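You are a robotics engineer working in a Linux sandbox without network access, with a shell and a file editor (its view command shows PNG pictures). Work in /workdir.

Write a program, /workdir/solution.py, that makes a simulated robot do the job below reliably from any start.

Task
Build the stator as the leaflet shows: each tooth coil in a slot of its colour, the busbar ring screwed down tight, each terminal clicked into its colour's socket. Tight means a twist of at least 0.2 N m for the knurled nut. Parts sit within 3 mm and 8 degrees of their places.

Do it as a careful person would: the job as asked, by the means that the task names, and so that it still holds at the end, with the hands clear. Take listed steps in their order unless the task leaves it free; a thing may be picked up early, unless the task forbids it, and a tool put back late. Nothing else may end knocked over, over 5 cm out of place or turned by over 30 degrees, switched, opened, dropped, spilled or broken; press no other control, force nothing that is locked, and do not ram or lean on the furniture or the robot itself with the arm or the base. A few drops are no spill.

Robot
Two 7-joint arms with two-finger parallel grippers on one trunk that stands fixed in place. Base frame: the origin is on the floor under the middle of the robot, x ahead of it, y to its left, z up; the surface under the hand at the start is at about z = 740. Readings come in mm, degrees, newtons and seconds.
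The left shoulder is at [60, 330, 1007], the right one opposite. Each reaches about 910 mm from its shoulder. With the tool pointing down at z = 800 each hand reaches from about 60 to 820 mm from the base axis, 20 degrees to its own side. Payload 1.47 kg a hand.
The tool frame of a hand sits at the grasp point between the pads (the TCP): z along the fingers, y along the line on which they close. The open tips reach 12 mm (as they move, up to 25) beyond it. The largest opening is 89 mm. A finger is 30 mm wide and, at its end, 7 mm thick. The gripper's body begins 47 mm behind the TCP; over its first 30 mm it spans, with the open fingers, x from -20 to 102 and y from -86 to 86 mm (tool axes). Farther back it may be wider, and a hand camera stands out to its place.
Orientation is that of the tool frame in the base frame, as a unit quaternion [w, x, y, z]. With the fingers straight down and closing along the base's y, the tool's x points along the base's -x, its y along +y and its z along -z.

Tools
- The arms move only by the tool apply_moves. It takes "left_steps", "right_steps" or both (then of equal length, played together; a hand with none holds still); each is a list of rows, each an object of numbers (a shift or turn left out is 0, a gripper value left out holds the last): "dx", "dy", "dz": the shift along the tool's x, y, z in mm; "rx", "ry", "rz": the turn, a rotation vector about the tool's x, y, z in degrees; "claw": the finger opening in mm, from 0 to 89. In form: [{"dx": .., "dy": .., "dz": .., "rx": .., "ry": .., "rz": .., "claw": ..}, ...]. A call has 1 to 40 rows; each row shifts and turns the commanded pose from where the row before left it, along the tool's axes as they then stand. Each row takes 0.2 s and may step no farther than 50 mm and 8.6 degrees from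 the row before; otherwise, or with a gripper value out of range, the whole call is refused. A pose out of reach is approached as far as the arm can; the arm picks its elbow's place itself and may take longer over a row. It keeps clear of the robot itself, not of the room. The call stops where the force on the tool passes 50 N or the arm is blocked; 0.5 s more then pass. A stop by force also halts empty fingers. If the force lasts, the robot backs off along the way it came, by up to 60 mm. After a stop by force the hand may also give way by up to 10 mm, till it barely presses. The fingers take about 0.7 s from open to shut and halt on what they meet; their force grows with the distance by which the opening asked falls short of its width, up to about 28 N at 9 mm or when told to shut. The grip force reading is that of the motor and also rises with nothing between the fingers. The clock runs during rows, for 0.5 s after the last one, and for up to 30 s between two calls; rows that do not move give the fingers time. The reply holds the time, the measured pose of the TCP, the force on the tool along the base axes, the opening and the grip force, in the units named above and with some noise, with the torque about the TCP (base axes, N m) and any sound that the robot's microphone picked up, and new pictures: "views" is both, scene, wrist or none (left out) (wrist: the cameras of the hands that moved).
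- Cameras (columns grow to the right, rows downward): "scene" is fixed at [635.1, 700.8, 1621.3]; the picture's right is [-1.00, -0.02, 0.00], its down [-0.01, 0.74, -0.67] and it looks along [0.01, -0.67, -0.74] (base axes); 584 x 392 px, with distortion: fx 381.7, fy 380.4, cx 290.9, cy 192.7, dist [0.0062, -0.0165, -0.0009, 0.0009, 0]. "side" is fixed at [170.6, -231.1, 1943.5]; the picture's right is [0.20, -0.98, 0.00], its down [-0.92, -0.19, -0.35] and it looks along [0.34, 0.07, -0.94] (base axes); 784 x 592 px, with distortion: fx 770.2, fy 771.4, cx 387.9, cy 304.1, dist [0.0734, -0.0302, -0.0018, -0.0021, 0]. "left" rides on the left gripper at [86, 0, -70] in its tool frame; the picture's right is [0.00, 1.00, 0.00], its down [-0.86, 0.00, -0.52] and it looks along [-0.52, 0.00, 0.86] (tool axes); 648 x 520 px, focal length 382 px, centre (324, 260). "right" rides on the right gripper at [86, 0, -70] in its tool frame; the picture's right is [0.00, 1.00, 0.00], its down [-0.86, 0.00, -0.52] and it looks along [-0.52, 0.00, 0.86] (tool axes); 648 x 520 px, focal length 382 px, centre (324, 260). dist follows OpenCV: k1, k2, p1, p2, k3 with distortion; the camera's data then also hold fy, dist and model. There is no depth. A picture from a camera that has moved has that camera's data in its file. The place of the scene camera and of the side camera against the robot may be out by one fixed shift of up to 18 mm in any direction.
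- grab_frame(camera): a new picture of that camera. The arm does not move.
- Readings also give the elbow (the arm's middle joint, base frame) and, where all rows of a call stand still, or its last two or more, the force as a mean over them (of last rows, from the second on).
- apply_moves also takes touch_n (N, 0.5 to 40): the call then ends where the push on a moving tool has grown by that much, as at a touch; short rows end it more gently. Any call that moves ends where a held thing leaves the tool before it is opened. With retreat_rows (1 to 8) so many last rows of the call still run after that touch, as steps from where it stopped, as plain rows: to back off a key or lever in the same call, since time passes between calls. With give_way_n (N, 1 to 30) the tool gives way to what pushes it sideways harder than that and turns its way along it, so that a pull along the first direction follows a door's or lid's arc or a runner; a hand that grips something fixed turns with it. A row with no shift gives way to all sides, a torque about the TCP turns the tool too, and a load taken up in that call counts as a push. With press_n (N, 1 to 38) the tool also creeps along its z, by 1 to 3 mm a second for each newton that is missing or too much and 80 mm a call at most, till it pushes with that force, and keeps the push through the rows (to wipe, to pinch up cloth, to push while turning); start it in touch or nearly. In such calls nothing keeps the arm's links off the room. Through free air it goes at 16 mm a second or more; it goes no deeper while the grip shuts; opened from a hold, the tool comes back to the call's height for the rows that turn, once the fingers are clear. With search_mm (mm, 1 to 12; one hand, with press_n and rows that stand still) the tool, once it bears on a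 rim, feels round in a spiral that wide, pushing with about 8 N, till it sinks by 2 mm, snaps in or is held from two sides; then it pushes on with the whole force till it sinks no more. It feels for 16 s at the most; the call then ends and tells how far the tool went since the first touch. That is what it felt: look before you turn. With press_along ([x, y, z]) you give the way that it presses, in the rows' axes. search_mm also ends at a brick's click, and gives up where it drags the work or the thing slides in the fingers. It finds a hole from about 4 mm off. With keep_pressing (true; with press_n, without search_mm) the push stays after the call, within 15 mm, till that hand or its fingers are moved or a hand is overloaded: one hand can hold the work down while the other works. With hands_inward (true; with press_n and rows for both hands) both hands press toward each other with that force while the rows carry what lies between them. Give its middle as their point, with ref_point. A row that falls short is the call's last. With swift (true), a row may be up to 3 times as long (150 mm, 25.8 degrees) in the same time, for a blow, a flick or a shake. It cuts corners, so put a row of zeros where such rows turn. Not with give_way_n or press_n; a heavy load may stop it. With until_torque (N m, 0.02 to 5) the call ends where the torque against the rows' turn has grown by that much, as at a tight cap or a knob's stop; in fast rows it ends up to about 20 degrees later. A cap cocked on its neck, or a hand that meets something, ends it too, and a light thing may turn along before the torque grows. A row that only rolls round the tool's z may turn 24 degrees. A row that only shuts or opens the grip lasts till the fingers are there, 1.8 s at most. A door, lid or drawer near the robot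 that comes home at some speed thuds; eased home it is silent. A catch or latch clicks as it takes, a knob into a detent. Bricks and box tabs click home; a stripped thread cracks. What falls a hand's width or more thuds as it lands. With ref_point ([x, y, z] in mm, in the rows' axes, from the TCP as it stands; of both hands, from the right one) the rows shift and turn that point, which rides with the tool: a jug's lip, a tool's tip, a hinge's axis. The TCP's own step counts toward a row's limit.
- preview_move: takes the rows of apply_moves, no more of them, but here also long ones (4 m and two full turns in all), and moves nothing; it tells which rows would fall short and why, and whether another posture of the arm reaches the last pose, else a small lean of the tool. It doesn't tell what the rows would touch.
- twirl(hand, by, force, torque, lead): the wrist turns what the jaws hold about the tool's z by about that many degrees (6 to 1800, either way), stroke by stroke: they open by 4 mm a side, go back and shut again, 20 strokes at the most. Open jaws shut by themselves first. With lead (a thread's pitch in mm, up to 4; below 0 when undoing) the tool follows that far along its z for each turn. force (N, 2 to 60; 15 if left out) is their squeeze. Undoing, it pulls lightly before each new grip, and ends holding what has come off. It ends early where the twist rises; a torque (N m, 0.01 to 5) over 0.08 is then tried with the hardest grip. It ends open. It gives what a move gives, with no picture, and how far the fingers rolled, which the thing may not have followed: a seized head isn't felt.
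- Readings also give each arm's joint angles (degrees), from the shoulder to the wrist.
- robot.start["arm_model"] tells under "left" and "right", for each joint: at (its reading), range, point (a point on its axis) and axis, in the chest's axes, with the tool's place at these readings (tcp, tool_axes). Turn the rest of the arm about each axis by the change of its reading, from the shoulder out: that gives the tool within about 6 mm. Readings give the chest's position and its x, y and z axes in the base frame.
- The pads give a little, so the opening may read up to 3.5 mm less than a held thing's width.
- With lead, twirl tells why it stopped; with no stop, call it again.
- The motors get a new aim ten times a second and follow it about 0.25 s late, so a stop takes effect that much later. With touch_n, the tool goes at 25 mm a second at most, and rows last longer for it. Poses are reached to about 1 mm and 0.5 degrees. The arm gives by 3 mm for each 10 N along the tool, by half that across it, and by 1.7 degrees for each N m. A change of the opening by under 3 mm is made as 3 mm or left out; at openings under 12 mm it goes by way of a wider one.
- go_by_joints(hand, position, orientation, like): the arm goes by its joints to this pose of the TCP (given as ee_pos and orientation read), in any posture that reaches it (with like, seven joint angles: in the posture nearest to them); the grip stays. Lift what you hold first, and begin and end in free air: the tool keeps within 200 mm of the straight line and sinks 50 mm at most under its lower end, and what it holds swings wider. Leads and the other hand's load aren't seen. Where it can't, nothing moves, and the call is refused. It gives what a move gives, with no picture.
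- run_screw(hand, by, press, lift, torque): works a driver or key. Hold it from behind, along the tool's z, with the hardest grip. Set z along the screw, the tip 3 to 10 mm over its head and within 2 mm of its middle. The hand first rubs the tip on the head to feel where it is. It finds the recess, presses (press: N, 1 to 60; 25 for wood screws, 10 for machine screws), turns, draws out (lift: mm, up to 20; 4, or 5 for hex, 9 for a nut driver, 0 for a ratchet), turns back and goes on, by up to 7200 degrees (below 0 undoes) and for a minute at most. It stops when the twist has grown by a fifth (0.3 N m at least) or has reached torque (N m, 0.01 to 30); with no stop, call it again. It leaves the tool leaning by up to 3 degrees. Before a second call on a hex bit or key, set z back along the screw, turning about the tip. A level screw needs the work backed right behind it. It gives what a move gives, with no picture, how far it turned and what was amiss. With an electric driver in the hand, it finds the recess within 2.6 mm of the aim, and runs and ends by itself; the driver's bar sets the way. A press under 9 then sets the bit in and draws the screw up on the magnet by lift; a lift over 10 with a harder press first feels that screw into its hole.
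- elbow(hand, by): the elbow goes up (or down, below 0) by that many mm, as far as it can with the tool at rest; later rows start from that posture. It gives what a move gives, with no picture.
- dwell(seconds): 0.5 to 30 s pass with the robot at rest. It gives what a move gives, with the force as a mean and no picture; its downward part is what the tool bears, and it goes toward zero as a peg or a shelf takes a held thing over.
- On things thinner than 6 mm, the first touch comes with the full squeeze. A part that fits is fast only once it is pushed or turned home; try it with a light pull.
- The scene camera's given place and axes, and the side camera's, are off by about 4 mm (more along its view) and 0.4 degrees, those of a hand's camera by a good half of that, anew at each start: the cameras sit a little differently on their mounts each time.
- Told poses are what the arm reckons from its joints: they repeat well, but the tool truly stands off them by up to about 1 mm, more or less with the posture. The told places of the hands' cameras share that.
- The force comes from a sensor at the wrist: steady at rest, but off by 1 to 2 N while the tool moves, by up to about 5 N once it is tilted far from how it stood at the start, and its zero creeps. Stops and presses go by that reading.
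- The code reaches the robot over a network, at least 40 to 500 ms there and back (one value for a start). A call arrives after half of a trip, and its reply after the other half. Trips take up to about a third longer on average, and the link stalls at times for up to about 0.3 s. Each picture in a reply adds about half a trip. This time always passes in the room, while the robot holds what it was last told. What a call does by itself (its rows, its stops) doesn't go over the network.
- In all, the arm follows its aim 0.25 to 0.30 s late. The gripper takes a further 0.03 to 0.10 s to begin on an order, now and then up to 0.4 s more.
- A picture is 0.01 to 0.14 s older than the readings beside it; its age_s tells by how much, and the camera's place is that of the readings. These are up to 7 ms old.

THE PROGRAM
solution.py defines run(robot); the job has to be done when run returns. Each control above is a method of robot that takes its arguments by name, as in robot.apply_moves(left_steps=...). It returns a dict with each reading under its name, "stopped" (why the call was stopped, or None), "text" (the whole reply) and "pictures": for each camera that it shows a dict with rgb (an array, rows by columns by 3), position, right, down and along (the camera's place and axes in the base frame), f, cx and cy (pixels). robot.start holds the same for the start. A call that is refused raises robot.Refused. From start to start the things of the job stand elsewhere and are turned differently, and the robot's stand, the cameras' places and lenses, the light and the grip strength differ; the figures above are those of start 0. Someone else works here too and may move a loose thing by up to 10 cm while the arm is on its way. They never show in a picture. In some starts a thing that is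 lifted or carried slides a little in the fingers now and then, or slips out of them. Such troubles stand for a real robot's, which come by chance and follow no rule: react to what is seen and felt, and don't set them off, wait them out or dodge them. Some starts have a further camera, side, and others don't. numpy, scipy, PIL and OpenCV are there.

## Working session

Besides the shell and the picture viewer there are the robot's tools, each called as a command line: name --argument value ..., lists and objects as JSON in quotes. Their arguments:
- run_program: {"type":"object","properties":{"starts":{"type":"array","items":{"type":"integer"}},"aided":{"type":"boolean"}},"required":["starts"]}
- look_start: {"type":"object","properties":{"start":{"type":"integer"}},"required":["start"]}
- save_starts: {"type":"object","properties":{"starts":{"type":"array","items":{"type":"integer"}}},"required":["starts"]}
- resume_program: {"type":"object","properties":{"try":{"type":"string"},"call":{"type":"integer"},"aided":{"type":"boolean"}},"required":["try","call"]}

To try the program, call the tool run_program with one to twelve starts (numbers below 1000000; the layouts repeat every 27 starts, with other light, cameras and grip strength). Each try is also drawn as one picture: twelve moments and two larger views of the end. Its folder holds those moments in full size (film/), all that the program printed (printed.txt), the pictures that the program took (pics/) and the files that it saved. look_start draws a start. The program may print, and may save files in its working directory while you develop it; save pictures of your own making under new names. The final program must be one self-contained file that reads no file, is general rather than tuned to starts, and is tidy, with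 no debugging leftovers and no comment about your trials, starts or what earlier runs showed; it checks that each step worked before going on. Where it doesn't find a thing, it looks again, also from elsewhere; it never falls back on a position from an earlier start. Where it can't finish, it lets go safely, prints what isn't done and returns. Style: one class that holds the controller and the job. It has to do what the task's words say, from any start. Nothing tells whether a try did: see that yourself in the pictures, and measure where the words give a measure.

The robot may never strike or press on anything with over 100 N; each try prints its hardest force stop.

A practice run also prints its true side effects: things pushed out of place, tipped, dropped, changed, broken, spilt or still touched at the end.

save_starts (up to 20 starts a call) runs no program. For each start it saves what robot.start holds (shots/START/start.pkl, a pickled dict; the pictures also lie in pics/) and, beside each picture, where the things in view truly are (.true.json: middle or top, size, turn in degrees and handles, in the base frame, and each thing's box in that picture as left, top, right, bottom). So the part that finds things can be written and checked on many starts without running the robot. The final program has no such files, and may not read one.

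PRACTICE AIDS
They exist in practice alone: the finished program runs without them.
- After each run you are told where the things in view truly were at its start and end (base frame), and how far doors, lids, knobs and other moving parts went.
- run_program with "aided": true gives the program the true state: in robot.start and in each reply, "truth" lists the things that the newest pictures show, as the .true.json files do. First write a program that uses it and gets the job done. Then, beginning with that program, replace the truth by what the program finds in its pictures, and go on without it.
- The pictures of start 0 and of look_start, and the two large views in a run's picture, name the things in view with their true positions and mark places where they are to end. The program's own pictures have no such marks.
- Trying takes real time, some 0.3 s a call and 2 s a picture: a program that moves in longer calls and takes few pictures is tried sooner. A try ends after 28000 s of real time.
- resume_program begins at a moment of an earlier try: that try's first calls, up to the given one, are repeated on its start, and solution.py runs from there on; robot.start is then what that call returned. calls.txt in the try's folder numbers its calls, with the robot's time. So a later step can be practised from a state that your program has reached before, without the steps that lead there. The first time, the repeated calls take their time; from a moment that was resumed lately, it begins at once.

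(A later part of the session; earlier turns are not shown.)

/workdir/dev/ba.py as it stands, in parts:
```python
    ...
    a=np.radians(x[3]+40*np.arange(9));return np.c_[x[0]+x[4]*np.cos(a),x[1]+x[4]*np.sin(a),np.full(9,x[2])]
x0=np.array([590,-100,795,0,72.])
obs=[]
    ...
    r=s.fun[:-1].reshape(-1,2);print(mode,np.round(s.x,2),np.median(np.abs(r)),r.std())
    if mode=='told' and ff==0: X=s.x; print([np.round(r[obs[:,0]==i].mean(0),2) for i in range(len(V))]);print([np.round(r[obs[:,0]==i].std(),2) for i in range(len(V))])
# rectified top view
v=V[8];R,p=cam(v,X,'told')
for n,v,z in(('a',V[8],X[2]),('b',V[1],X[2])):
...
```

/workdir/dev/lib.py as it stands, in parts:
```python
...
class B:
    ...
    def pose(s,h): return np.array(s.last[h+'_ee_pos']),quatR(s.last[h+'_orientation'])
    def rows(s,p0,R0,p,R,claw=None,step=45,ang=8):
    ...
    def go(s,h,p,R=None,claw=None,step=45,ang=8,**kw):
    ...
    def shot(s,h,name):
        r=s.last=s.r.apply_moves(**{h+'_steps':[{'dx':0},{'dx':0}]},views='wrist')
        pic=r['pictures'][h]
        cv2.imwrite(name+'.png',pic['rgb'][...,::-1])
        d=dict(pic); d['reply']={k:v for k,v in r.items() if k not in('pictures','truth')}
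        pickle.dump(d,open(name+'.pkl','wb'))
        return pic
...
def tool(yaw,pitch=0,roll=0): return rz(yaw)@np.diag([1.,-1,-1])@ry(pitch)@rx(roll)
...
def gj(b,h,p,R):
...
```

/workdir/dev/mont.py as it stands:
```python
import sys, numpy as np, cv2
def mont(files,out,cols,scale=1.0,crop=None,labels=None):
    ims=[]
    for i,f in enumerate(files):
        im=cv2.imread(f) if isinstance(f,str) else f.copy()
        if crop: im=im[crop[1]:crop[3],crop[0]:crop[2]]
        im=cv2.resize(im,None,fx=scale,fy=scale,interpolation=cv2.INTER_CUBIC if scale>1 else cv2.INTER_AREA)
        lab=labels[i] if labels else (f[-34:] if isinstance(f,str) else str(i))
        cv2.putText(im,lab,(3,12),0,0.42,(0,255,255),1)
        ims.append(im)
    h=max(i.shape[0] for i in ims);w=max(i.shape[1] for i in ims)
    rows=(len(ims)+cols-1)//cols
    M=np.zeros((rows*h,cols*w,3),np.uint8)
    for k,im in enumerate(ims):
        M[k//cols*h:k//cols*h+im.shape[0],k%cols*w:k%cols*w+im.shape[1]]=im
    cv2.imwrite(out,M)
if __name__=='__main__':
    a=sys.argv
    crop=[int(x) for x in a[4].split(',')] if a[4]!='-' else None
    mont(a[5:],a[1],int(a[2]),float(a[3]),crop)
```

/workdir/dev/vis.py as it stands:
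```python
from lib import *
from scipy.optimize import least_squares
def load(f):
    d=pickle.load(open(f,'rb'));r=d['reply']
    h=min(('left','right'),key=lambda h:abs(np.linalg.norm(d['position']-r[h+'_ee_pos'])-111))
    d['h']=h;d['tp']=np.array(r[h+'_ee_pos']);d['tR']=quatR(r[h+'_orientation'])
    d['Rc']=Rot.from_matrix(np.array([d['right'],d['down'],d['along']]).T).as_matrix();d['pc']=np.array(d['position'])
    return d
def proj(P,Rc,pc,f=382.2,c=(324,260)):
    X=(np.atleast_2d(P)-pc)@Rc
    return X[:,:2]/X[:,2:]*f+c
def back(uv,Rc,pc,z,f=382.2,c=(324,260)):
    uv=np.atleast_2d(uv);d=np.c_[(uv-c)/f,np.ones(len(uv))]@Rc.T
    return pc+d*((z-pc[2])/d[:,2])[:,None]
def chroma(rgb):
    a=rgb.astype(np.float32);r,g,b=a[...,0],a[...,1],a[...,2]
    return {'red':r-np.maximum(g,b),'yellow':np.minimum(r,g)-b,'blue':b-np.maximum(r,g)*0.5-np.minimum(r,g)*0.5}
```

```bash
cd /workdir/dev; sed -i 's/x0=np.array(\[590,-100,795,0,72.\])/x0=np.array([581,-101,802,0,70.4]);np.set_printoptions(suppress=True,linewidth=200)/; s/d\[j\]<25/d[j]<12/' ba.py; sed -i "s/if mode=='told' and ff==0: X=s.x; print/if ff==0: X=s.x; print/; s/cam(v,X,'told')/cam(v,X,'tcp')/" ba.py; python3 ba.py; python3 - <<'E'
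import cv2,numpy as np
a=cv2.imread('../tmp/top_b.png')
for k in range(-80,81,10):
    cv2.line(a,(900+k*10,880),(900+k*10,920),(0,255,0),1);cv2.line(a,(880,900+k*10),(920,900+k*10),(0,255,0),1)
z=cv2.resize(a[150:450,700:1100],None,fx=3,fy=3,interpolation=cv2.INTER_CUBIC)
for r in range(50,72,2): cv2.line(z,(0,(900-r*10-150)*3),(30,(900-r*10-150)*3),(0,255,0));cv2.putText(z,str(r),(32,(900-r*10-150)*3+4),0,.5,(0,255,0))
for t in range(-18,19,2): cv2.line(z,(600+t*30,870),(600+t*30,900),(0,255,0));cv2.putText(z,str(t),(590+t*30,865),0,.5,(0,255,0))
cv2.imwrite('../tmp/m.png',np.hstack([cv2.resize(a,(900,900),interpolation=cv2.INTER_AREA),z]))
E
```

```text
86
told [ 581.09 -101.59  802.06    0.02   70.46    0.09   -0.89   -0.99    0.     -0.24   -0.13    0.  ] 0.18257904217282572 0.3262726757651472
[array([ 0.21, -0.27]), array([0.03, 0.37]), array([-0.14, -0.23]), array([-0.  , -0.04]), array([-0.33, -0.04]), array([-0.09, -0.13]), array([-0.05,  0.02]), array([0.26, 0.22]), array([0.74, 0.02]), array([-0.48,  0.2 ])]
[np.float64(0.25), np.float64(0.2), np.float64(0.1), np.float64(0.14), np.float64(0.2), np.float64(0.2), np.float64(0.08), np.float64(0.07), np.float64(0.58), np.float64(0.54)]
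told [ 581.05 -101.61  802.24    0.04   70.92   -0.48   -1.17   -0.95    0.12   -0.17   -0.14   -3.64] 0.17242300913125064 0.28416854085851734
tcp [ 580.51 -100.2   802.29   -0.02   70.24    0.04   -1.14   -0.74   -0.1    -0.18   -0.1     0.  ] 0.18442872471152327 0.3104682343594978
[array([-0.1 , -0.26]), array([-0.08, -0.43]), array([0.38, 0.2 ]), array([-0.22,  0.23]), array([-0.4 ,  0.26]), array([ 0.12, -0.01]), array([ 0.03, -0.4 ]), array([0.15, 0.23]), array([ 0.4, -0. ]), array([-0.25,  0.05])]
[np.float64(0.13), np.float64(0.19), np.float64(0.17), np.float64(0.25), np.float64(0.4), np.float64(0.1), np.float64(0.23), np.float64(0.09), np.float64(0.46), np.float64(0.33)]
tcp [ 580.49 -100.21  802.42   -0.01   70.54   -0.34   -1.34   -0.73   -0.02   -0.13   -0.1    -2.46] 0.170279875765317 0.29330576839518585
```

View /workdir/tmp/m.png

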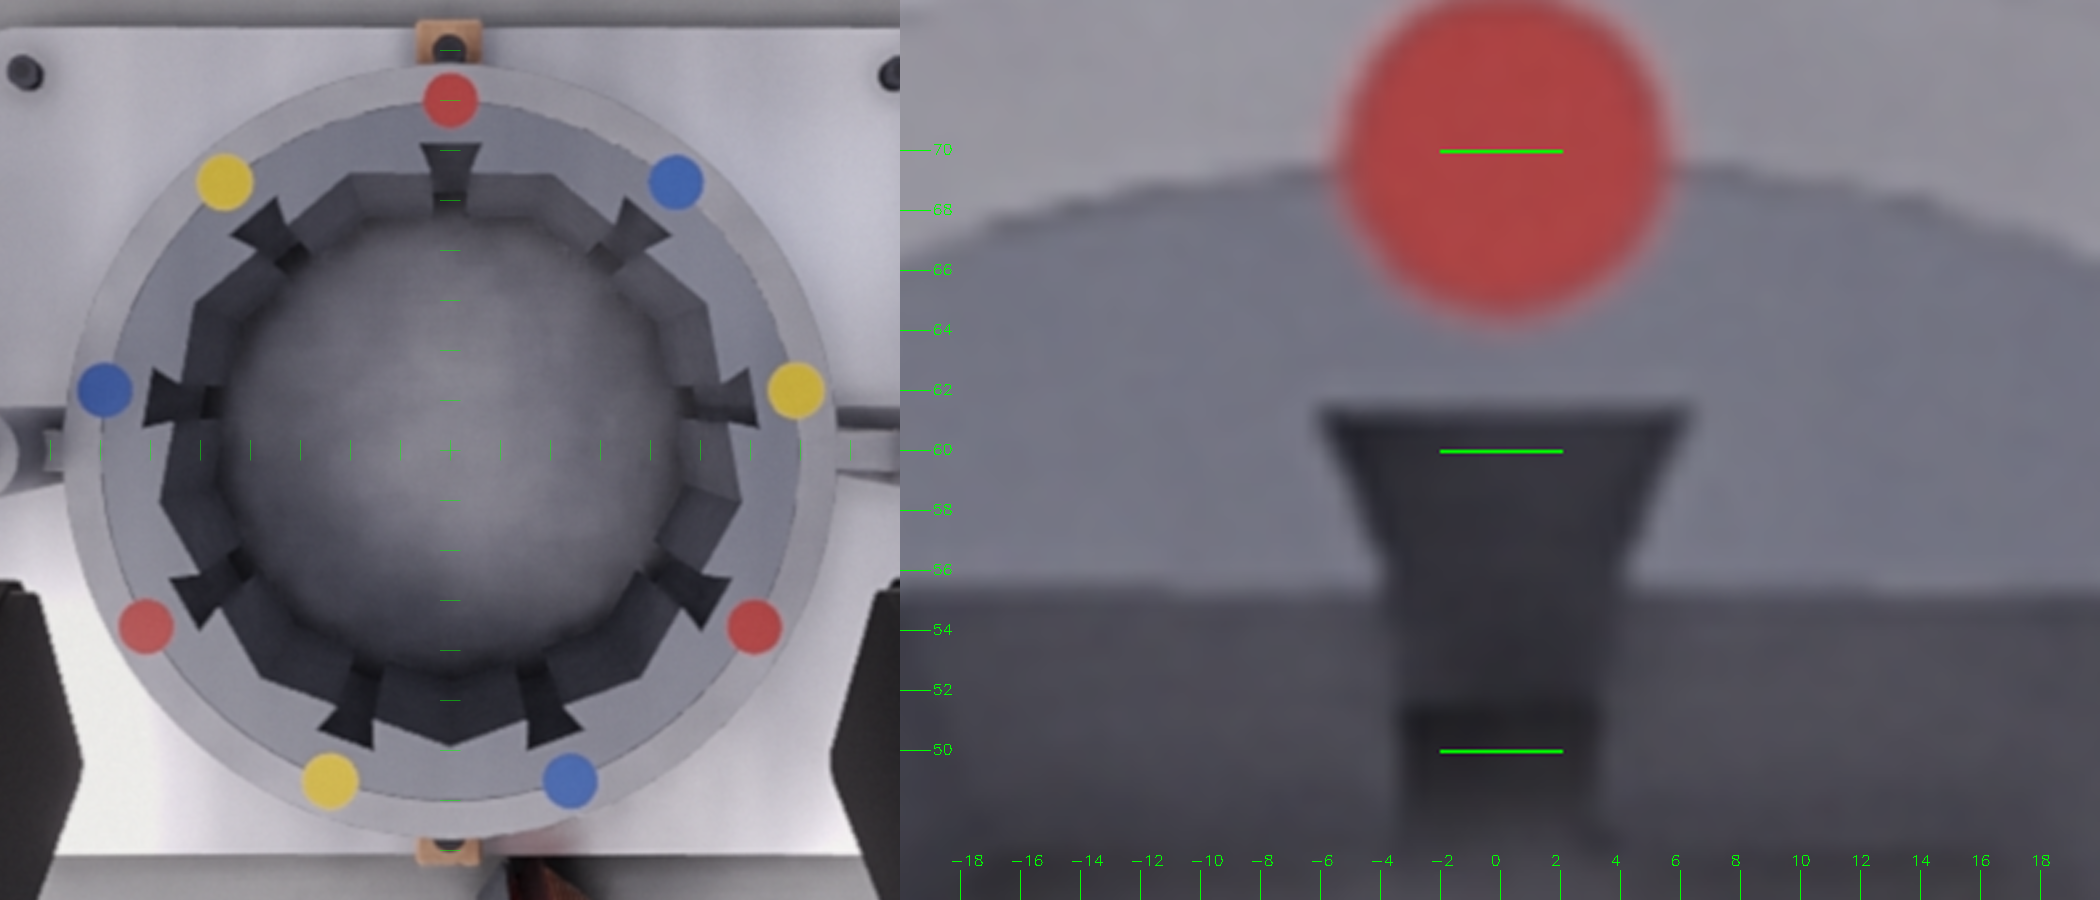

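```bash
cd /workdir/dev; cat > rect.py <<'E'
from vis import *
M0=Rot.from_matrix(np.array([[0,1,0],[-0.8562,0,-0.5167],[-0.5167,0,0.8562]]).T).as_matrix()
CAL={'right':np.array([0.04,-1.14,-0.74,-0.1,-0.18,-0.1]),'left':np.zeros(6)}
def cam(v):
    x=CAL[v['h']];return v['Rc']@Rot.from_rotvec(x[3:],degrees=True).as_matrix(),v['tp']+v['Rc']@M0.T@(np.array([85.6,0,-69.8])+x[:3])
def rect(v,o,eu,ev,ur,vr,s=10,tick=5):
    R,p=cam(v);U,W=np.meshgrid(np.arange(ur[0],ur[1],1/s),np.arange(vr[1],vr[0],-1/s))
    P=np.array(o,float)+U.reshape(-1,1)*np.array(eu)+W.reshape(-1,1)*np.array(ev)
    uv=proj(P,R,p,382.2,(323.5,259.5)).reshape(U.shape+(2,)).astype(np.float32)
    im=cv2.remap(v['rgb'][...,::-1],uv[...,0],uv[...,1],cv2.INTER_CUBIC)
    for u in range(int(np.ceil(ur[0]/tick))*tick,ur[1],tick):
        for w in range(int(np.ceil(vr[0]/tick))*tick,vr[1],tick):
            cv2.circle(im,(int((u-ur[0])*s),int((vr[1]-w)*s)),1,(0,255,0),-1)
        if u%(2*tick)==0: cv2.putText(im,str(u),(int((u-ur[0])*s)-8,im.shape[0]-4),0,.4,(0,255,0))
    for w in range(int(np.ceil(vr[0]/tick))*tick,vr[1],tick):
        if w%(2*tick)==0: cv2.putText(im,str(w),(2,int((vr[1]-w)*s)+4),0,.4,(0,255,0))
    return im
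if __name__=='__main__':
    from mont import mont
    L=lambda n:load(f'../runs/004_start0/{n}.pkl')
    ex=np.array([np.cos(np.radians(179)),np.sin(np.radians(179)),0]);ez=np.array([0,0,1.]);ey=np.cross(ez,ex);o=np.array([519,333,740.])
    ims=[rect(L('coil5'),o+62*ez,ex,ey,(-22,22),(-35,35)),rect(L('coil5'),o+50*ez,ex,ey,(-22,22),(-35,35)),
     rect(L('coil0'),o+15.3*ex,ey,ez,(-22,22),(-4,66)),rect(L('coil0'),o+9.3*ex,ey,ez,(-22,22),(-4,66)),
     rect(L('coil2'),o-13*ey,ex,ez,(-22,22),(-4,66)),rect(L('coil3'),o+13*ey,ex,ez,(-22,22),(-4,66)),rect(L('coil3'),o+5.7*ey,ex,ez,(-22,22),(-4,66)),rect(L('coil4'),o-15*ex,ey,ez,(-22,22),(-4,66))]
    mont(ims,'../tmp/m.png',4)
    X=np.array([1.,0,0]);Y=np.array([0,1.,0])
    def tri(obs):
        A=np.zeros((3,3));b=np.zeros(3)
        for n,u in obs:
            R,p=cam(L(n));d=R@np.r_[(np.array(u)-[323.5,259.5])/382.2,1];d/=np.linalg.norm(d);M=np.eye(3)-np.outer(d,d);A+=M;b+=M@p
        return np.linalg.solve(A,b).round(1)
    print(tri([('house1',(564,284)),('house3',(355,22)),('house5',(149,197)),('stud0',(301,384))]))
    ex=np.array([np.cos(np.radians(120)),np.sin(np.radians(120)),0]);ey=np.cross(ez,ex)
    ims=[rect(L('stud0'),[580.5,-100.2,740],Y,ez,(-120,-60),(0,125),6),rect(L('ring0'),[736,-505,752],ex,ey,(-110,110),(-80,80),5),rect(L('term0'),[542,250,747.5],X,Y,(-15,15),(-25,25),14)]
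    H=800;cv2.imwrite('../tmp/m2.png',np.hstack([np.pad(i,((0,H-i.shape[0]),(0,0),(0,0))) for i in ims]))
E
python3 rect.py
```

```text
[ 588.  -140.7  876.3]
```

View /workdir/tmp/m.png

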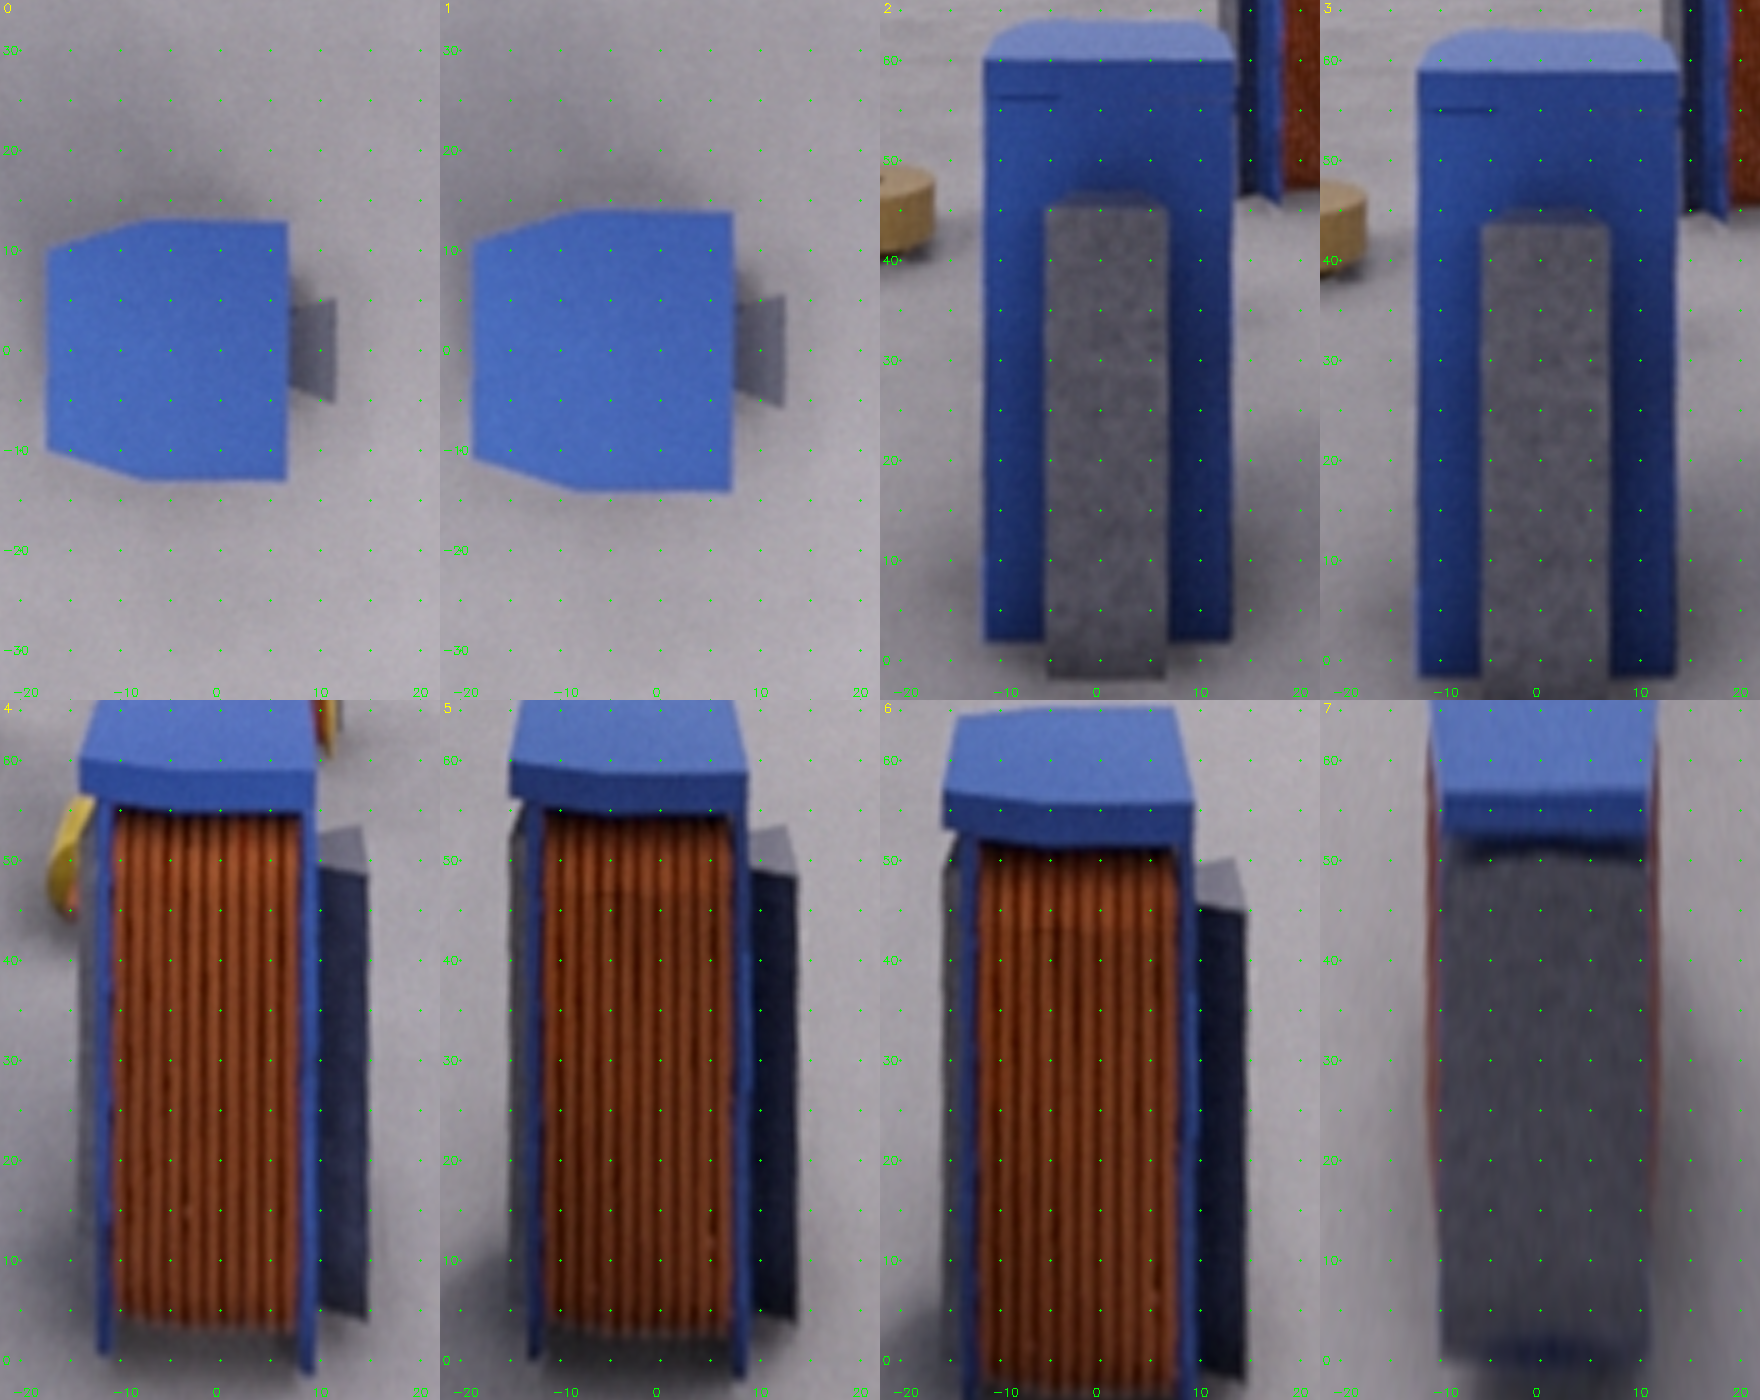

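View /workdir/tmp/m2.png

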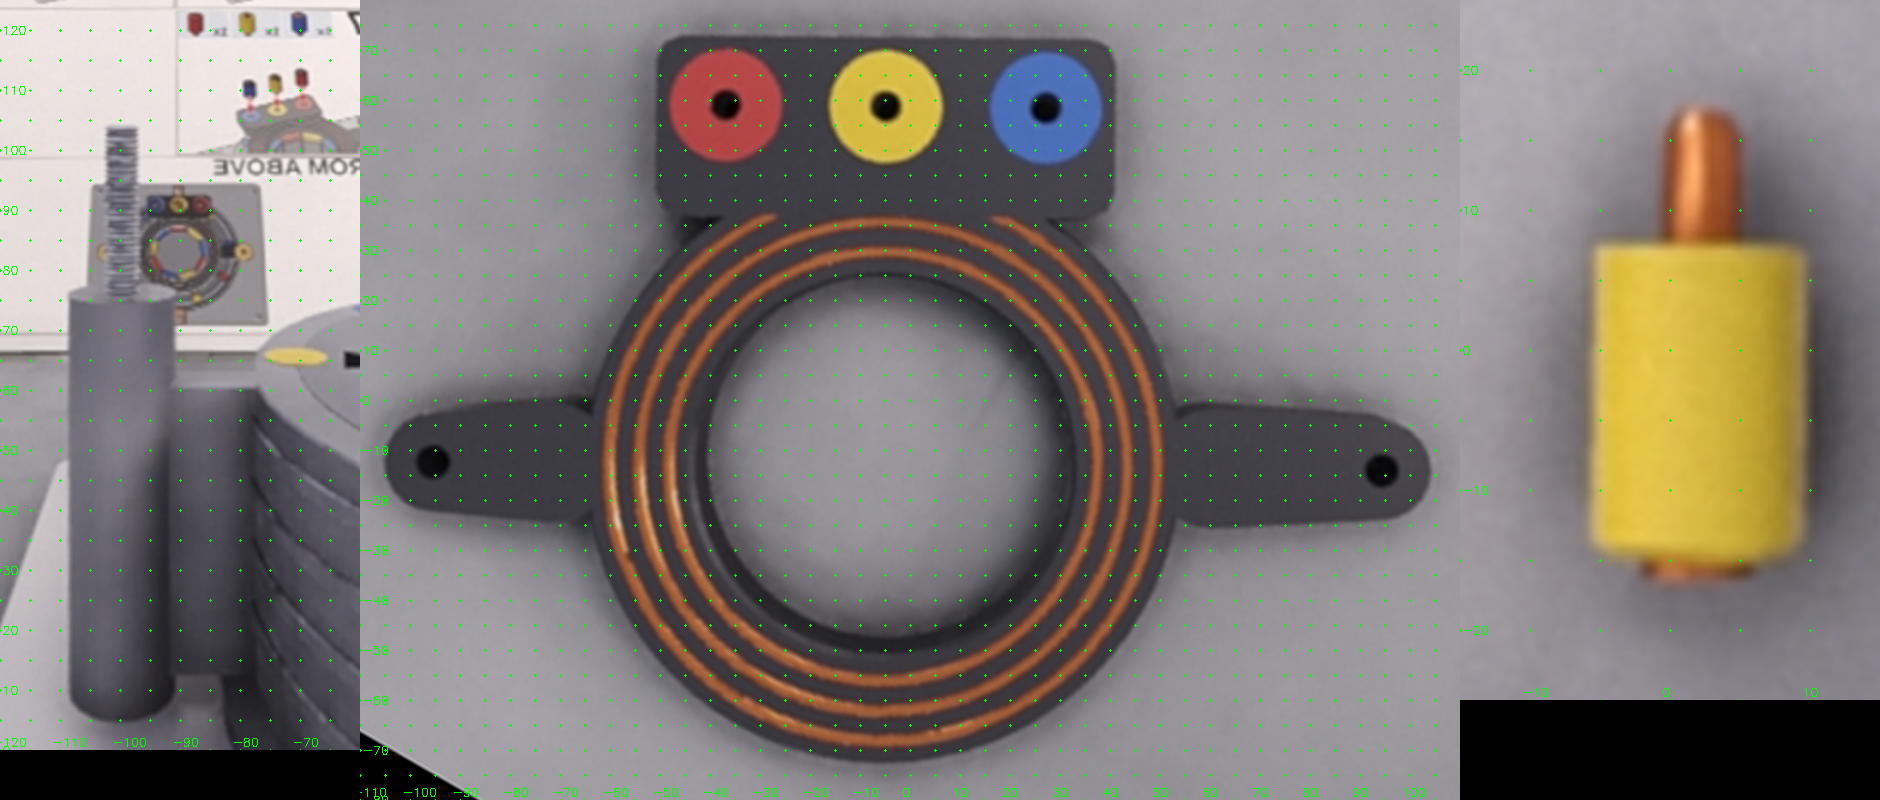

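```bash
cd /workdir/dev; python3 mont.py ../tmp/m.png 6 0.5 - ../shots/{1,2,3,4,5,6,7,8,9,10,11,12,13,14,15,16,17,18,19,20,21,22,23,24}/pics/000_left.png; cat > colstat.py <<'E'
from vis import *
import json
def balance(rgb):
    a=rgb.astype(np.float32);s=a[::4,::4].reshape(-1,3);mx=s.max(1);mn=s.min(1)
    g=s[(mx>70)&(mx<235)&(mx-mn<0.25*mx)];m=np.median(g/g.mean(1,keepdims=True),0)
    return a/m,m,np.median(g)
for s in range(0,29):
    st=pickle.load(open(f'../shots/{s}/start.pkl','rb'))
    for h in('left',):
        d=st['pictures'][h];a,m,lv=balance(d['rgb']);hsv=cv2.cvtColor(cv2.GaussianBlur(a,(0,0),.8)/255,cv2.COLOR_RGB2HSV)
        Rc=np.array([d['right'],d['down'],d['along']]).T;o={}
        for t in json.load(open(f'../shots/{s}/pics/000_{h}.true.json'))['things']:
            if 'coil' in t['name'] or 'nut' in t['name']:
                P=np.array([*t['centre'][:2],t['foot_top_z'][1]])+([8,0,0] if 'nut' in t['name'] else 0);u=proj(P,Rc,d['position'])[0].round().astype(int)
                if 5<u[0]<640 and 5<u[1]<310: x=hsv[u[1],u[0]];o[t['name'][:3]]=f'{(x[0]+60)%360-60:.0f}/{x[1]:.2f}/{x[2]*255/lv:.2f}'
        print(s,m.round(2),round(lv),dict(sorted(o.items())))
E
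python3 colstat.py
```

```text
0 [1.01 0.98 1.02] 161 {'blu': '219/0.62/1.14', 'knu': '39/0.37/1.03', 'red': '1/0.65/1.13', 'yel': '51/0.72/1.37'}
1 [0.99 0.98 1.03] 173 {'knu': '38/0.26/0.99', 'yel': '50/0.71/1.35'}
2 [0.96 0.98 1.05] 145 {'blu': '220/0.59/1.13', 'yel': '50/0.71/1.40'}
3 [0.98 0.98 1.04] 136 {'blu': '220/0.59/1.10', 'knu': '41/0.37/1.51', 'red': '1/0.62/1.20'}
4 [0.93 0.98 1.09] 149 {'knu': '39/0.41/1.28', 'yel': '49/0.72/1.40'}
5 [1.   0.99 1.02] 127 {'blu': '220/0.68/1.13', 'knu': '39/0.43/1.04', 'red': '2/0.67/1.16', 'yel': '51/0.74/1.40'}
6 [0.97 0.99 1.04] 143 {'blu': '220/0.61/1.12', 'knu': '40/0.38/1.47', 'yel': '49/0.68/1.38'}
7 [0.99 0.98 1.03] 149 {'blu': '219/0.63/1.17', 'red': '1/0.66/1.16', 'yel': '51/0.74/1.36'}
8 [0.93 1.   1.07] 186 {'knu': '38/0.27/0.99'}
9 [0.93 0.99 1.08] 145 {'blu': '220/0.70/1.08', 'knu': '39/0.37/1.07', 'red': '1/0.68/1.15', 'yel': '50/0.71/1.41'}
10 [0.99 0.98 1.03] 145 {'blu': '220/0.58/1.14', 'knu': '41/0.46/1.09', 'red': '1/0.61/1.16', 'yel': '50/0.73/1.35'}
11 [1.   0.99 1.01] 164 {'red': '1/0.53/1.21', 'yel': '50/0.70/1.36'}
12 [0.92 0.99 1.09] 147 {'blu': '219/0.65/1.11', 'knu': '40/0.42/1.06', 'red': '-0/0.63/1.16', 'yel': '49/0.71/1.40'}
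13 [0.95 0.96 1.1 ] 157 {}
14 [0.95 0.98 1.07] 141 {'blu': '219/0.65/1.07', 'knu': '38/0.29/0.98', 'yel': '49/0.69/1.36'}
15 [1.01 0.98 1.01] 148 {'blu': '218/0.62/1.10', 'knu': '42/0.43/1.08', 'red': '1/0.58/1.19'}
16 [0.96 0.99 1.06] 162 {'blu': '218/0.62/1.14', 'knu': '40/0.42/1.27', 'red': '1/0.66/1.11', 'yel': '50/0.71/1.41'}
17 [0.91 0.98 1.12] 150 {'blu': '218/0.67/1.19', 'red': '-0/0.66/1.18', 'yel': '49/0.70/1.41'}
18 [0.97 0.97 1.05] 153 {'blu': '220/0.56/1.15', 'knu': '40/0.37/1.05', 'yel': '49/0.65/1.41'}
19 [0.96 0.99 1.05] 155 {}
20 [1.02 0.99 1.  ] 162 {'knu': '41/0.43/1.11', 'red': '1/0.55/1.21'}
21 [0.99 0.98 1.03] 142 {'blu': '219/0.65/1.16', 'knu': '38/0.46/1.01', 'yel': '50/0.74/1.35'}
22 [0.91 0.99 1.1 ] 138 {'blu': '218/0.68/1.14', 'knu': '38/0.46/1.09', 'yel': '49/0.71/1.40'}
23 [0.96 0.97 1.06] 159 {'blu': '218/0.63/1.15', 'knu': '40/0.45/1.07', 'red': '0/0.60/1.19', 'yel': '50/0.70/1.37'}
24 [1.   0.98 1.02] 128 {'blu': '221/0.68/1.07', 'knu': '37/0.41/1.01', 'yel': '49/0.75/1.36'}
25 [1.   0.97 1.03] 175 {'blu': '220/0.60/1.16', 'knu': '42/0.44/1.20', 'red': '1/0.66/1.08'}
26 [1.   0.99 1.01] 156 {'blu': '217/0.65/1.14', 'knu': '40/0.16/1.00', 'red': '1/0.64/1.11'}
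27 [0.92 0.97 1.1 ] 149 {'blu': '218/0.61/1.18', 'knu': '39/0.42/1.05', 'red': '0/0.65/1.16', 'yel': '50/0.71/1.39'}
28 [1.01 0.97 1.02] 152 {'knu': '40/0.36/1.11', 'yel': '50/0.73/1.34'}
```

View /workdir/tmp/m.png

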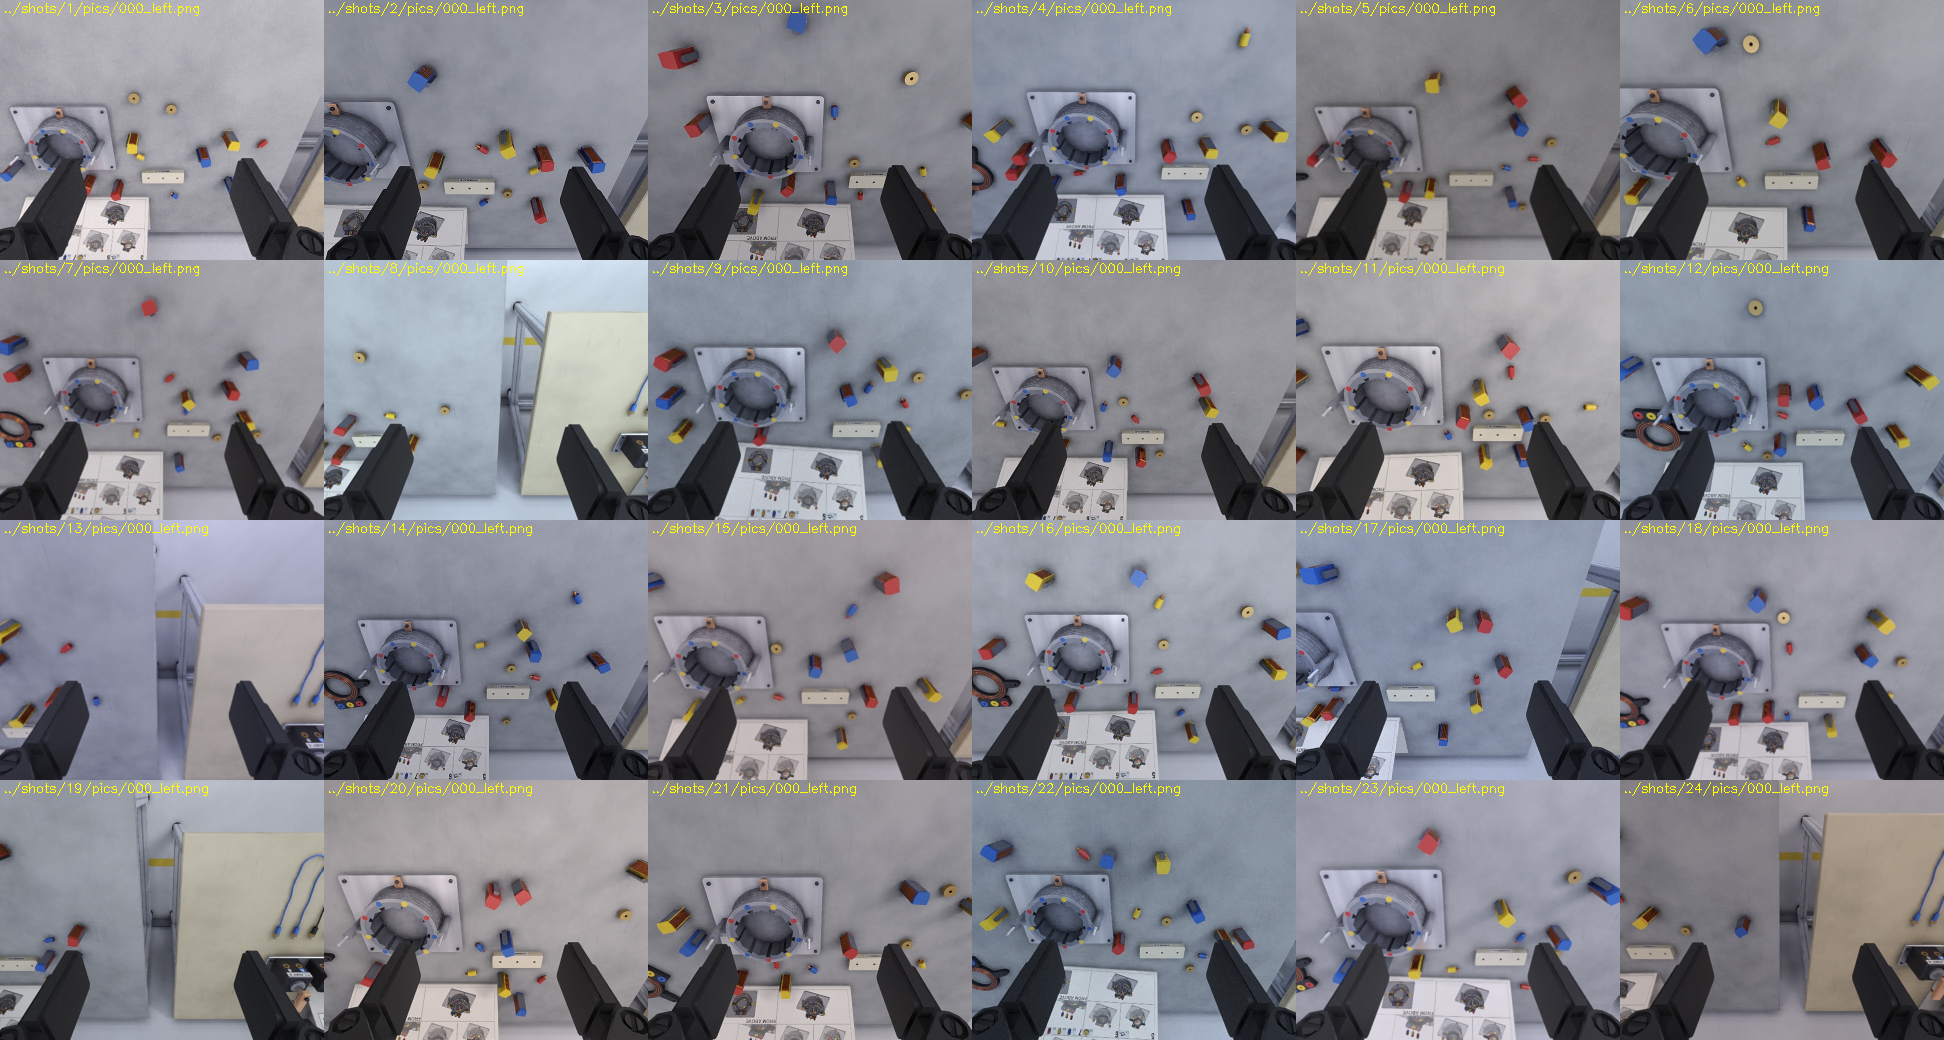

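```bash
cd /workdir; cat >> dev/lib.py <<'E'
def step(b,h,d,still=0,claw=None,**kw):
    p0,R0=b.pose(h); t=R0.T@np.array(d,float)
    row=dict(dx=float(t[0]),dy=float(t[1]),dz=float(t[2]))
    if claw is not None: row['claw']=claw
    b.last=b.r.apply_moves(**{h+'_steps':[row]+[{'dx':0}]*still},**kw)
    return b.pose(h)[0]-p0
def servo(b,h,p,R,tol=0.15,n=6,verbose=False):
    p=np.array(p,float);o=[]
    for i in range(n):
        p0,R0=b.pose(h);e=np.linalg.norm(p-p0);a=np.linalg.norm(Rot.from_matrix(R.T@R0).as_rotvec(degrees=True));o.append((round(e,2),round(a,2)))
        if e<tol and a<0.2: break
        b.last=b.r.apply_moves(**{h+'_steps':b.rows(p0,R0,p,R)})
    if verbose: print('servo',np.array(o).tolist())
def show(b,h,tag=''):
    l=b.last;print(tag,l[h+'_ee_pos'],'F',l[h+'_force'],'T',l[h+'_torque'],'w',l[h+'_grip_width'],l[h+'_grip_force'],'t',l['time'],l['stopped'],[x for x in l['text'].split('\n') if not x.startswith(('left_','right_','chest','time','left j','right j'))])
E
cat > solution.py <<'E'
import sys
sys.path.insert(0,'/workdir/dev')
from lib import *
def run(robot):
    b=B(robot);h='right'
    gj(b,'left',[400,480,1050],tool(150))
    R=tool(28)
    c=np.array([440,-283,0])-3.2*np.array([np.cos(np.radians(118)),np.sin(np.radians(118)),0])
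    gj(b,h,c+[0,0,900],R)
    for d in([.1,0,0],[.2,0,0],[.3,0,0],[.5,0,0],[1,0,0],[-1,0,0],[0,.2,0],[0,.5,0],[0,-.5,0],[0,0,.3],[0,0,-.3],[0,0,0],[0,0,0],[0,0,-20],[0,0,20],[20,0,0],[-20,0,0]):
        print(d,step(b,h,d).round(2), b.last[h+'_orientation'])
    for i in range(4):
        servo(b,h,c+[10*i,0,880],R,verbose=True)
    b.shot(h,'pre')
    b.go(h,c+[0,0,850],R,claw=45)
    servo(b,h,c+[0,0,802+24.9-11],R,verbose=True)
    b.shot(h,'pre2')
    step(b,h,[0,0,0],claw=0);show(b,h,'grip')
    b.shot(h,'grip')
    b.go(h,c+[0,0,930],R);show(b,h,'up')
    b.shot(h,'up')
    a=np.radians(40);er=np.array([np.cos(a),np.sin(a),0]);et=np.array([-er[1],er[0],0])
    R=tool(40-90);s=np.array([580.5,-100.2,0])+43*er
    gj(b,h,s+[0,0,930],R)
    z0=802+62+13.9
    servo(b,h,s+[0,0,z0+3],R,verbose=True);b.shot(h,'hover')
    for dr,dt in[(0,0),(0,.5),(0,-.5),(0,1),(0,-1),(.5,0),(-.5,0),(1,0),(-1,0),(0,1.6),(0,-1.6),(1.6,0),(-1.6,0)]:
        p=s+dr*er+dt*et+[0,0,z0+3]
        servo(b,h,p,R)
        p0=b.pose(h)[0]
        b.last=robot.apply_moves(right_steps=[{'dz':1.0}]*9,touch_n=2.5)
        p1=b.pose(h)[0]
        show(b,h,f'{dr} {dt} from {(p0-s)@er:.2f} {(p0-s)@et:.2f} to {(p1-s)@er:.2f} {(p1-s)@et:.2f} depth {z0-p1[2]:.1f}')
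        step(b,h,[0,0,z0+3-p1[2]])
    b.shot(h,'hover2')
E
```

```text
(no output)
```

run_program --starts '[0]' --aided true

```text
start 0: the program ran to its end; ended at 174 s after 169 calls; force stops 0; side effects: st coil is still touched; picture: runs/005_start0/film.png
truly, at the start (base frame, mm): red tooth coil middle [773.0, 2.0, 771.0], turned -135.0 degrees; yellow tooth coil middle [440.0, -283.0, 771.0], turned 118.0 degrees; blue tooth coil middle [519.0, 333.0, 771.0], turned 179.0 degrees; red tooth coil middle [456.0, -123.0, 771.0], turned 55.0 degrees; yellow tooth coil middle [509.0, 176.0, 771.0], turned 2.0 degrees; blue tooth coil middle [681.0, 292.0, 771.0], turned 106.0 degrees; red tooth coil middle [785.0, 90.0, 771.0], turned 74.0 degrees; yellow tooth coil middle [591.0, 181.0, 771.0], turned -169.0 degrees; blue tooth coil middle [481.0, -345.0, 771.0], turned -112.0 degrees; busbar ring middle [736.0, -505.0, 746.0], turned 120.0 degrees; knurled nut middle [637.0, 379.0, 747.0], turned -25.0 degrees; knurled nut middle [628.0, 241.0, 747.0], turned 174.0 degrees; red terminal middle [563.0, 72.0, 747.0], turned 112.0 degrees; yellow terminal middle [542.0, 250.0, 747.0], turned 89.0 degrees; blue terminal middle [592.0, 330.0, 747.0], turned -77.0 degrees; terminal holder middle [715.0, 160.0, 747.0], turned -90.0 degrees
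truly, at the end (base frame, mm): red tooth coil middle [773.0, 2.0, 771.0], turned -135.0 degrees; yellow tooth coil middle [614.0, -71.0, 837.0], turned 40.0 degrees; blue tooth coil middle [519.0, 333.0, 771.0], turned 179.0 degrees; red tooth coil middle [456.0, -123.0, 771.0], turned 55.0 degrees; yellow tooth coil middle [509.0, 176.0, 771.0], turned 2.0 degrees; blue tooth coil middle [681.0, 292.0, 771.0], turned 106.0 degrees; red tooth coil middle [785.0, 90.0, 771.0], turned 74.0 degrees; yellow tooth coil middle [591.0, 181.0, 771.0], turned -169.0 degrees; blue tooth coil middle [481.0, -345.0, 771.0], turned -112.0 degrees; busbar ring middle [736.0, -505.0, 746.0], turned 120.0 degrees; knurled nut middle [637.0, 379.0, 747.0], turned -25.0 degrees; knurled nut middle [628.0, 241.0, 747.0], turned 174.0 degrees; red terminal middle [563.0, 72.0, 747.0], turned 112.0 degrees; yellow terminal middle [542.0, 250.0, 747.0], turned 89.0 degrees; blue terminal middle [592.0, 330.0, 747.0], turned -77.0 degrees; terminal holder middle [715.0, 160.0, 747.0], turned -90.0 degrees
 873.0] F [2.3, 0.4, -1.3] T [0.15, -0.1, 0.0] w 24.3 27.8 t 122.8 None []
1 0 from 1.15 0.03 to 0.94 -0.06 depth 5.5 [614.2, -72.0, 872.4] F [-0.4, -0.3, -1.7] T [-0.02, -0.01, 0.0] w 24.3 27.8 t 131.2 None []
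-1 0 from -1.08 0.33 to -0.67 -0.27 depth 3.1 [613.1, -73.2, 874.8] F [1.6, -0.3, -1.7] T [-0.04, -0.09, -0.02] w 24.3 28.1 t 139.3 stopped in row 8 (right hand): the force on the tool changed by as much as was asked; the commanded pose now lies on the row's line, as far along as the tool got ["stopped in row 8 (right hand): the force on the tool changed by as much as was asked; the commanded pose now lies on the row's line, as far along as the tool got"]
0 1.6 from 0.52 1.47 to 0.73 0.77 depth 3.3 [613.5, -71.5, 874.6] F [0.9, -1.3, -1.3] T [-0.07, -0.06, -0.01] w 24.3 28.3 t 147.7 stopped in row 9 (right hand): the force on the tool changed by as much as was asked; the commanded pose now lies on the row's line, as far along as the tool got ["stopped in row 9 (right hand): the force on the tool changed by as much as was asked; the commanded pose now lies on the row's line, as far along as the tool got"]
0 -1.6 from -0.01 -2.13 to 0.04 -1.91 depth 0.6 [614.7, -74.0, 877.3] F [0.0, 0.2, -1.6] T [-0.03, 0.01, 0.01] w 24.3 27.9 t 155.4 stopped in row 6 (right hand): the force on the tool changed by as much as was asked; the commanded pose now lies on the row's line, as far along as the tool got ["stopped in row 6 (right hand): the force on the tool changed by as much as was asked; the commanded pose now lies on the row's line, as far along as the tool got"]
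1.6 0 from 1.88 -0.19 to 1.20 -0.53 depth 2.6 [614.7, -72.2, 875.3] F [0.2, -0.3, -1.4] T [0.04, 0.06, 0.0] w 24.3 27.9 t 163.5 stopped in row 9 (right hand): the force on the tool changed by as much as was asked; the commanded pose now lies on the row's line, as far along as the tool got ["stopped in row 9 (right hand): the force on the tool changed by as much as was asked; the commanded pose now lies on the row's line, as far along as the tool got"]
-1.6 0 from -2.15 0.45 to -1.31 -0.26 depth 3.4 [612.6, -73.6, 874.5] F [0.4, 0.1, -2.1] T [0.01, 0.0, 0.0] w 24.3 27.6 t 171.7 stopped in row 9 (right hand): the force on the tool changed by as much as was asked; the commanded pose now lies on the row's line, as far along as the tool got ["stopped in row 9 (right hand): the force on the tool changed by as much as was asked; the commanded pose now lies on the row's line, as far along as the tool got"]
```

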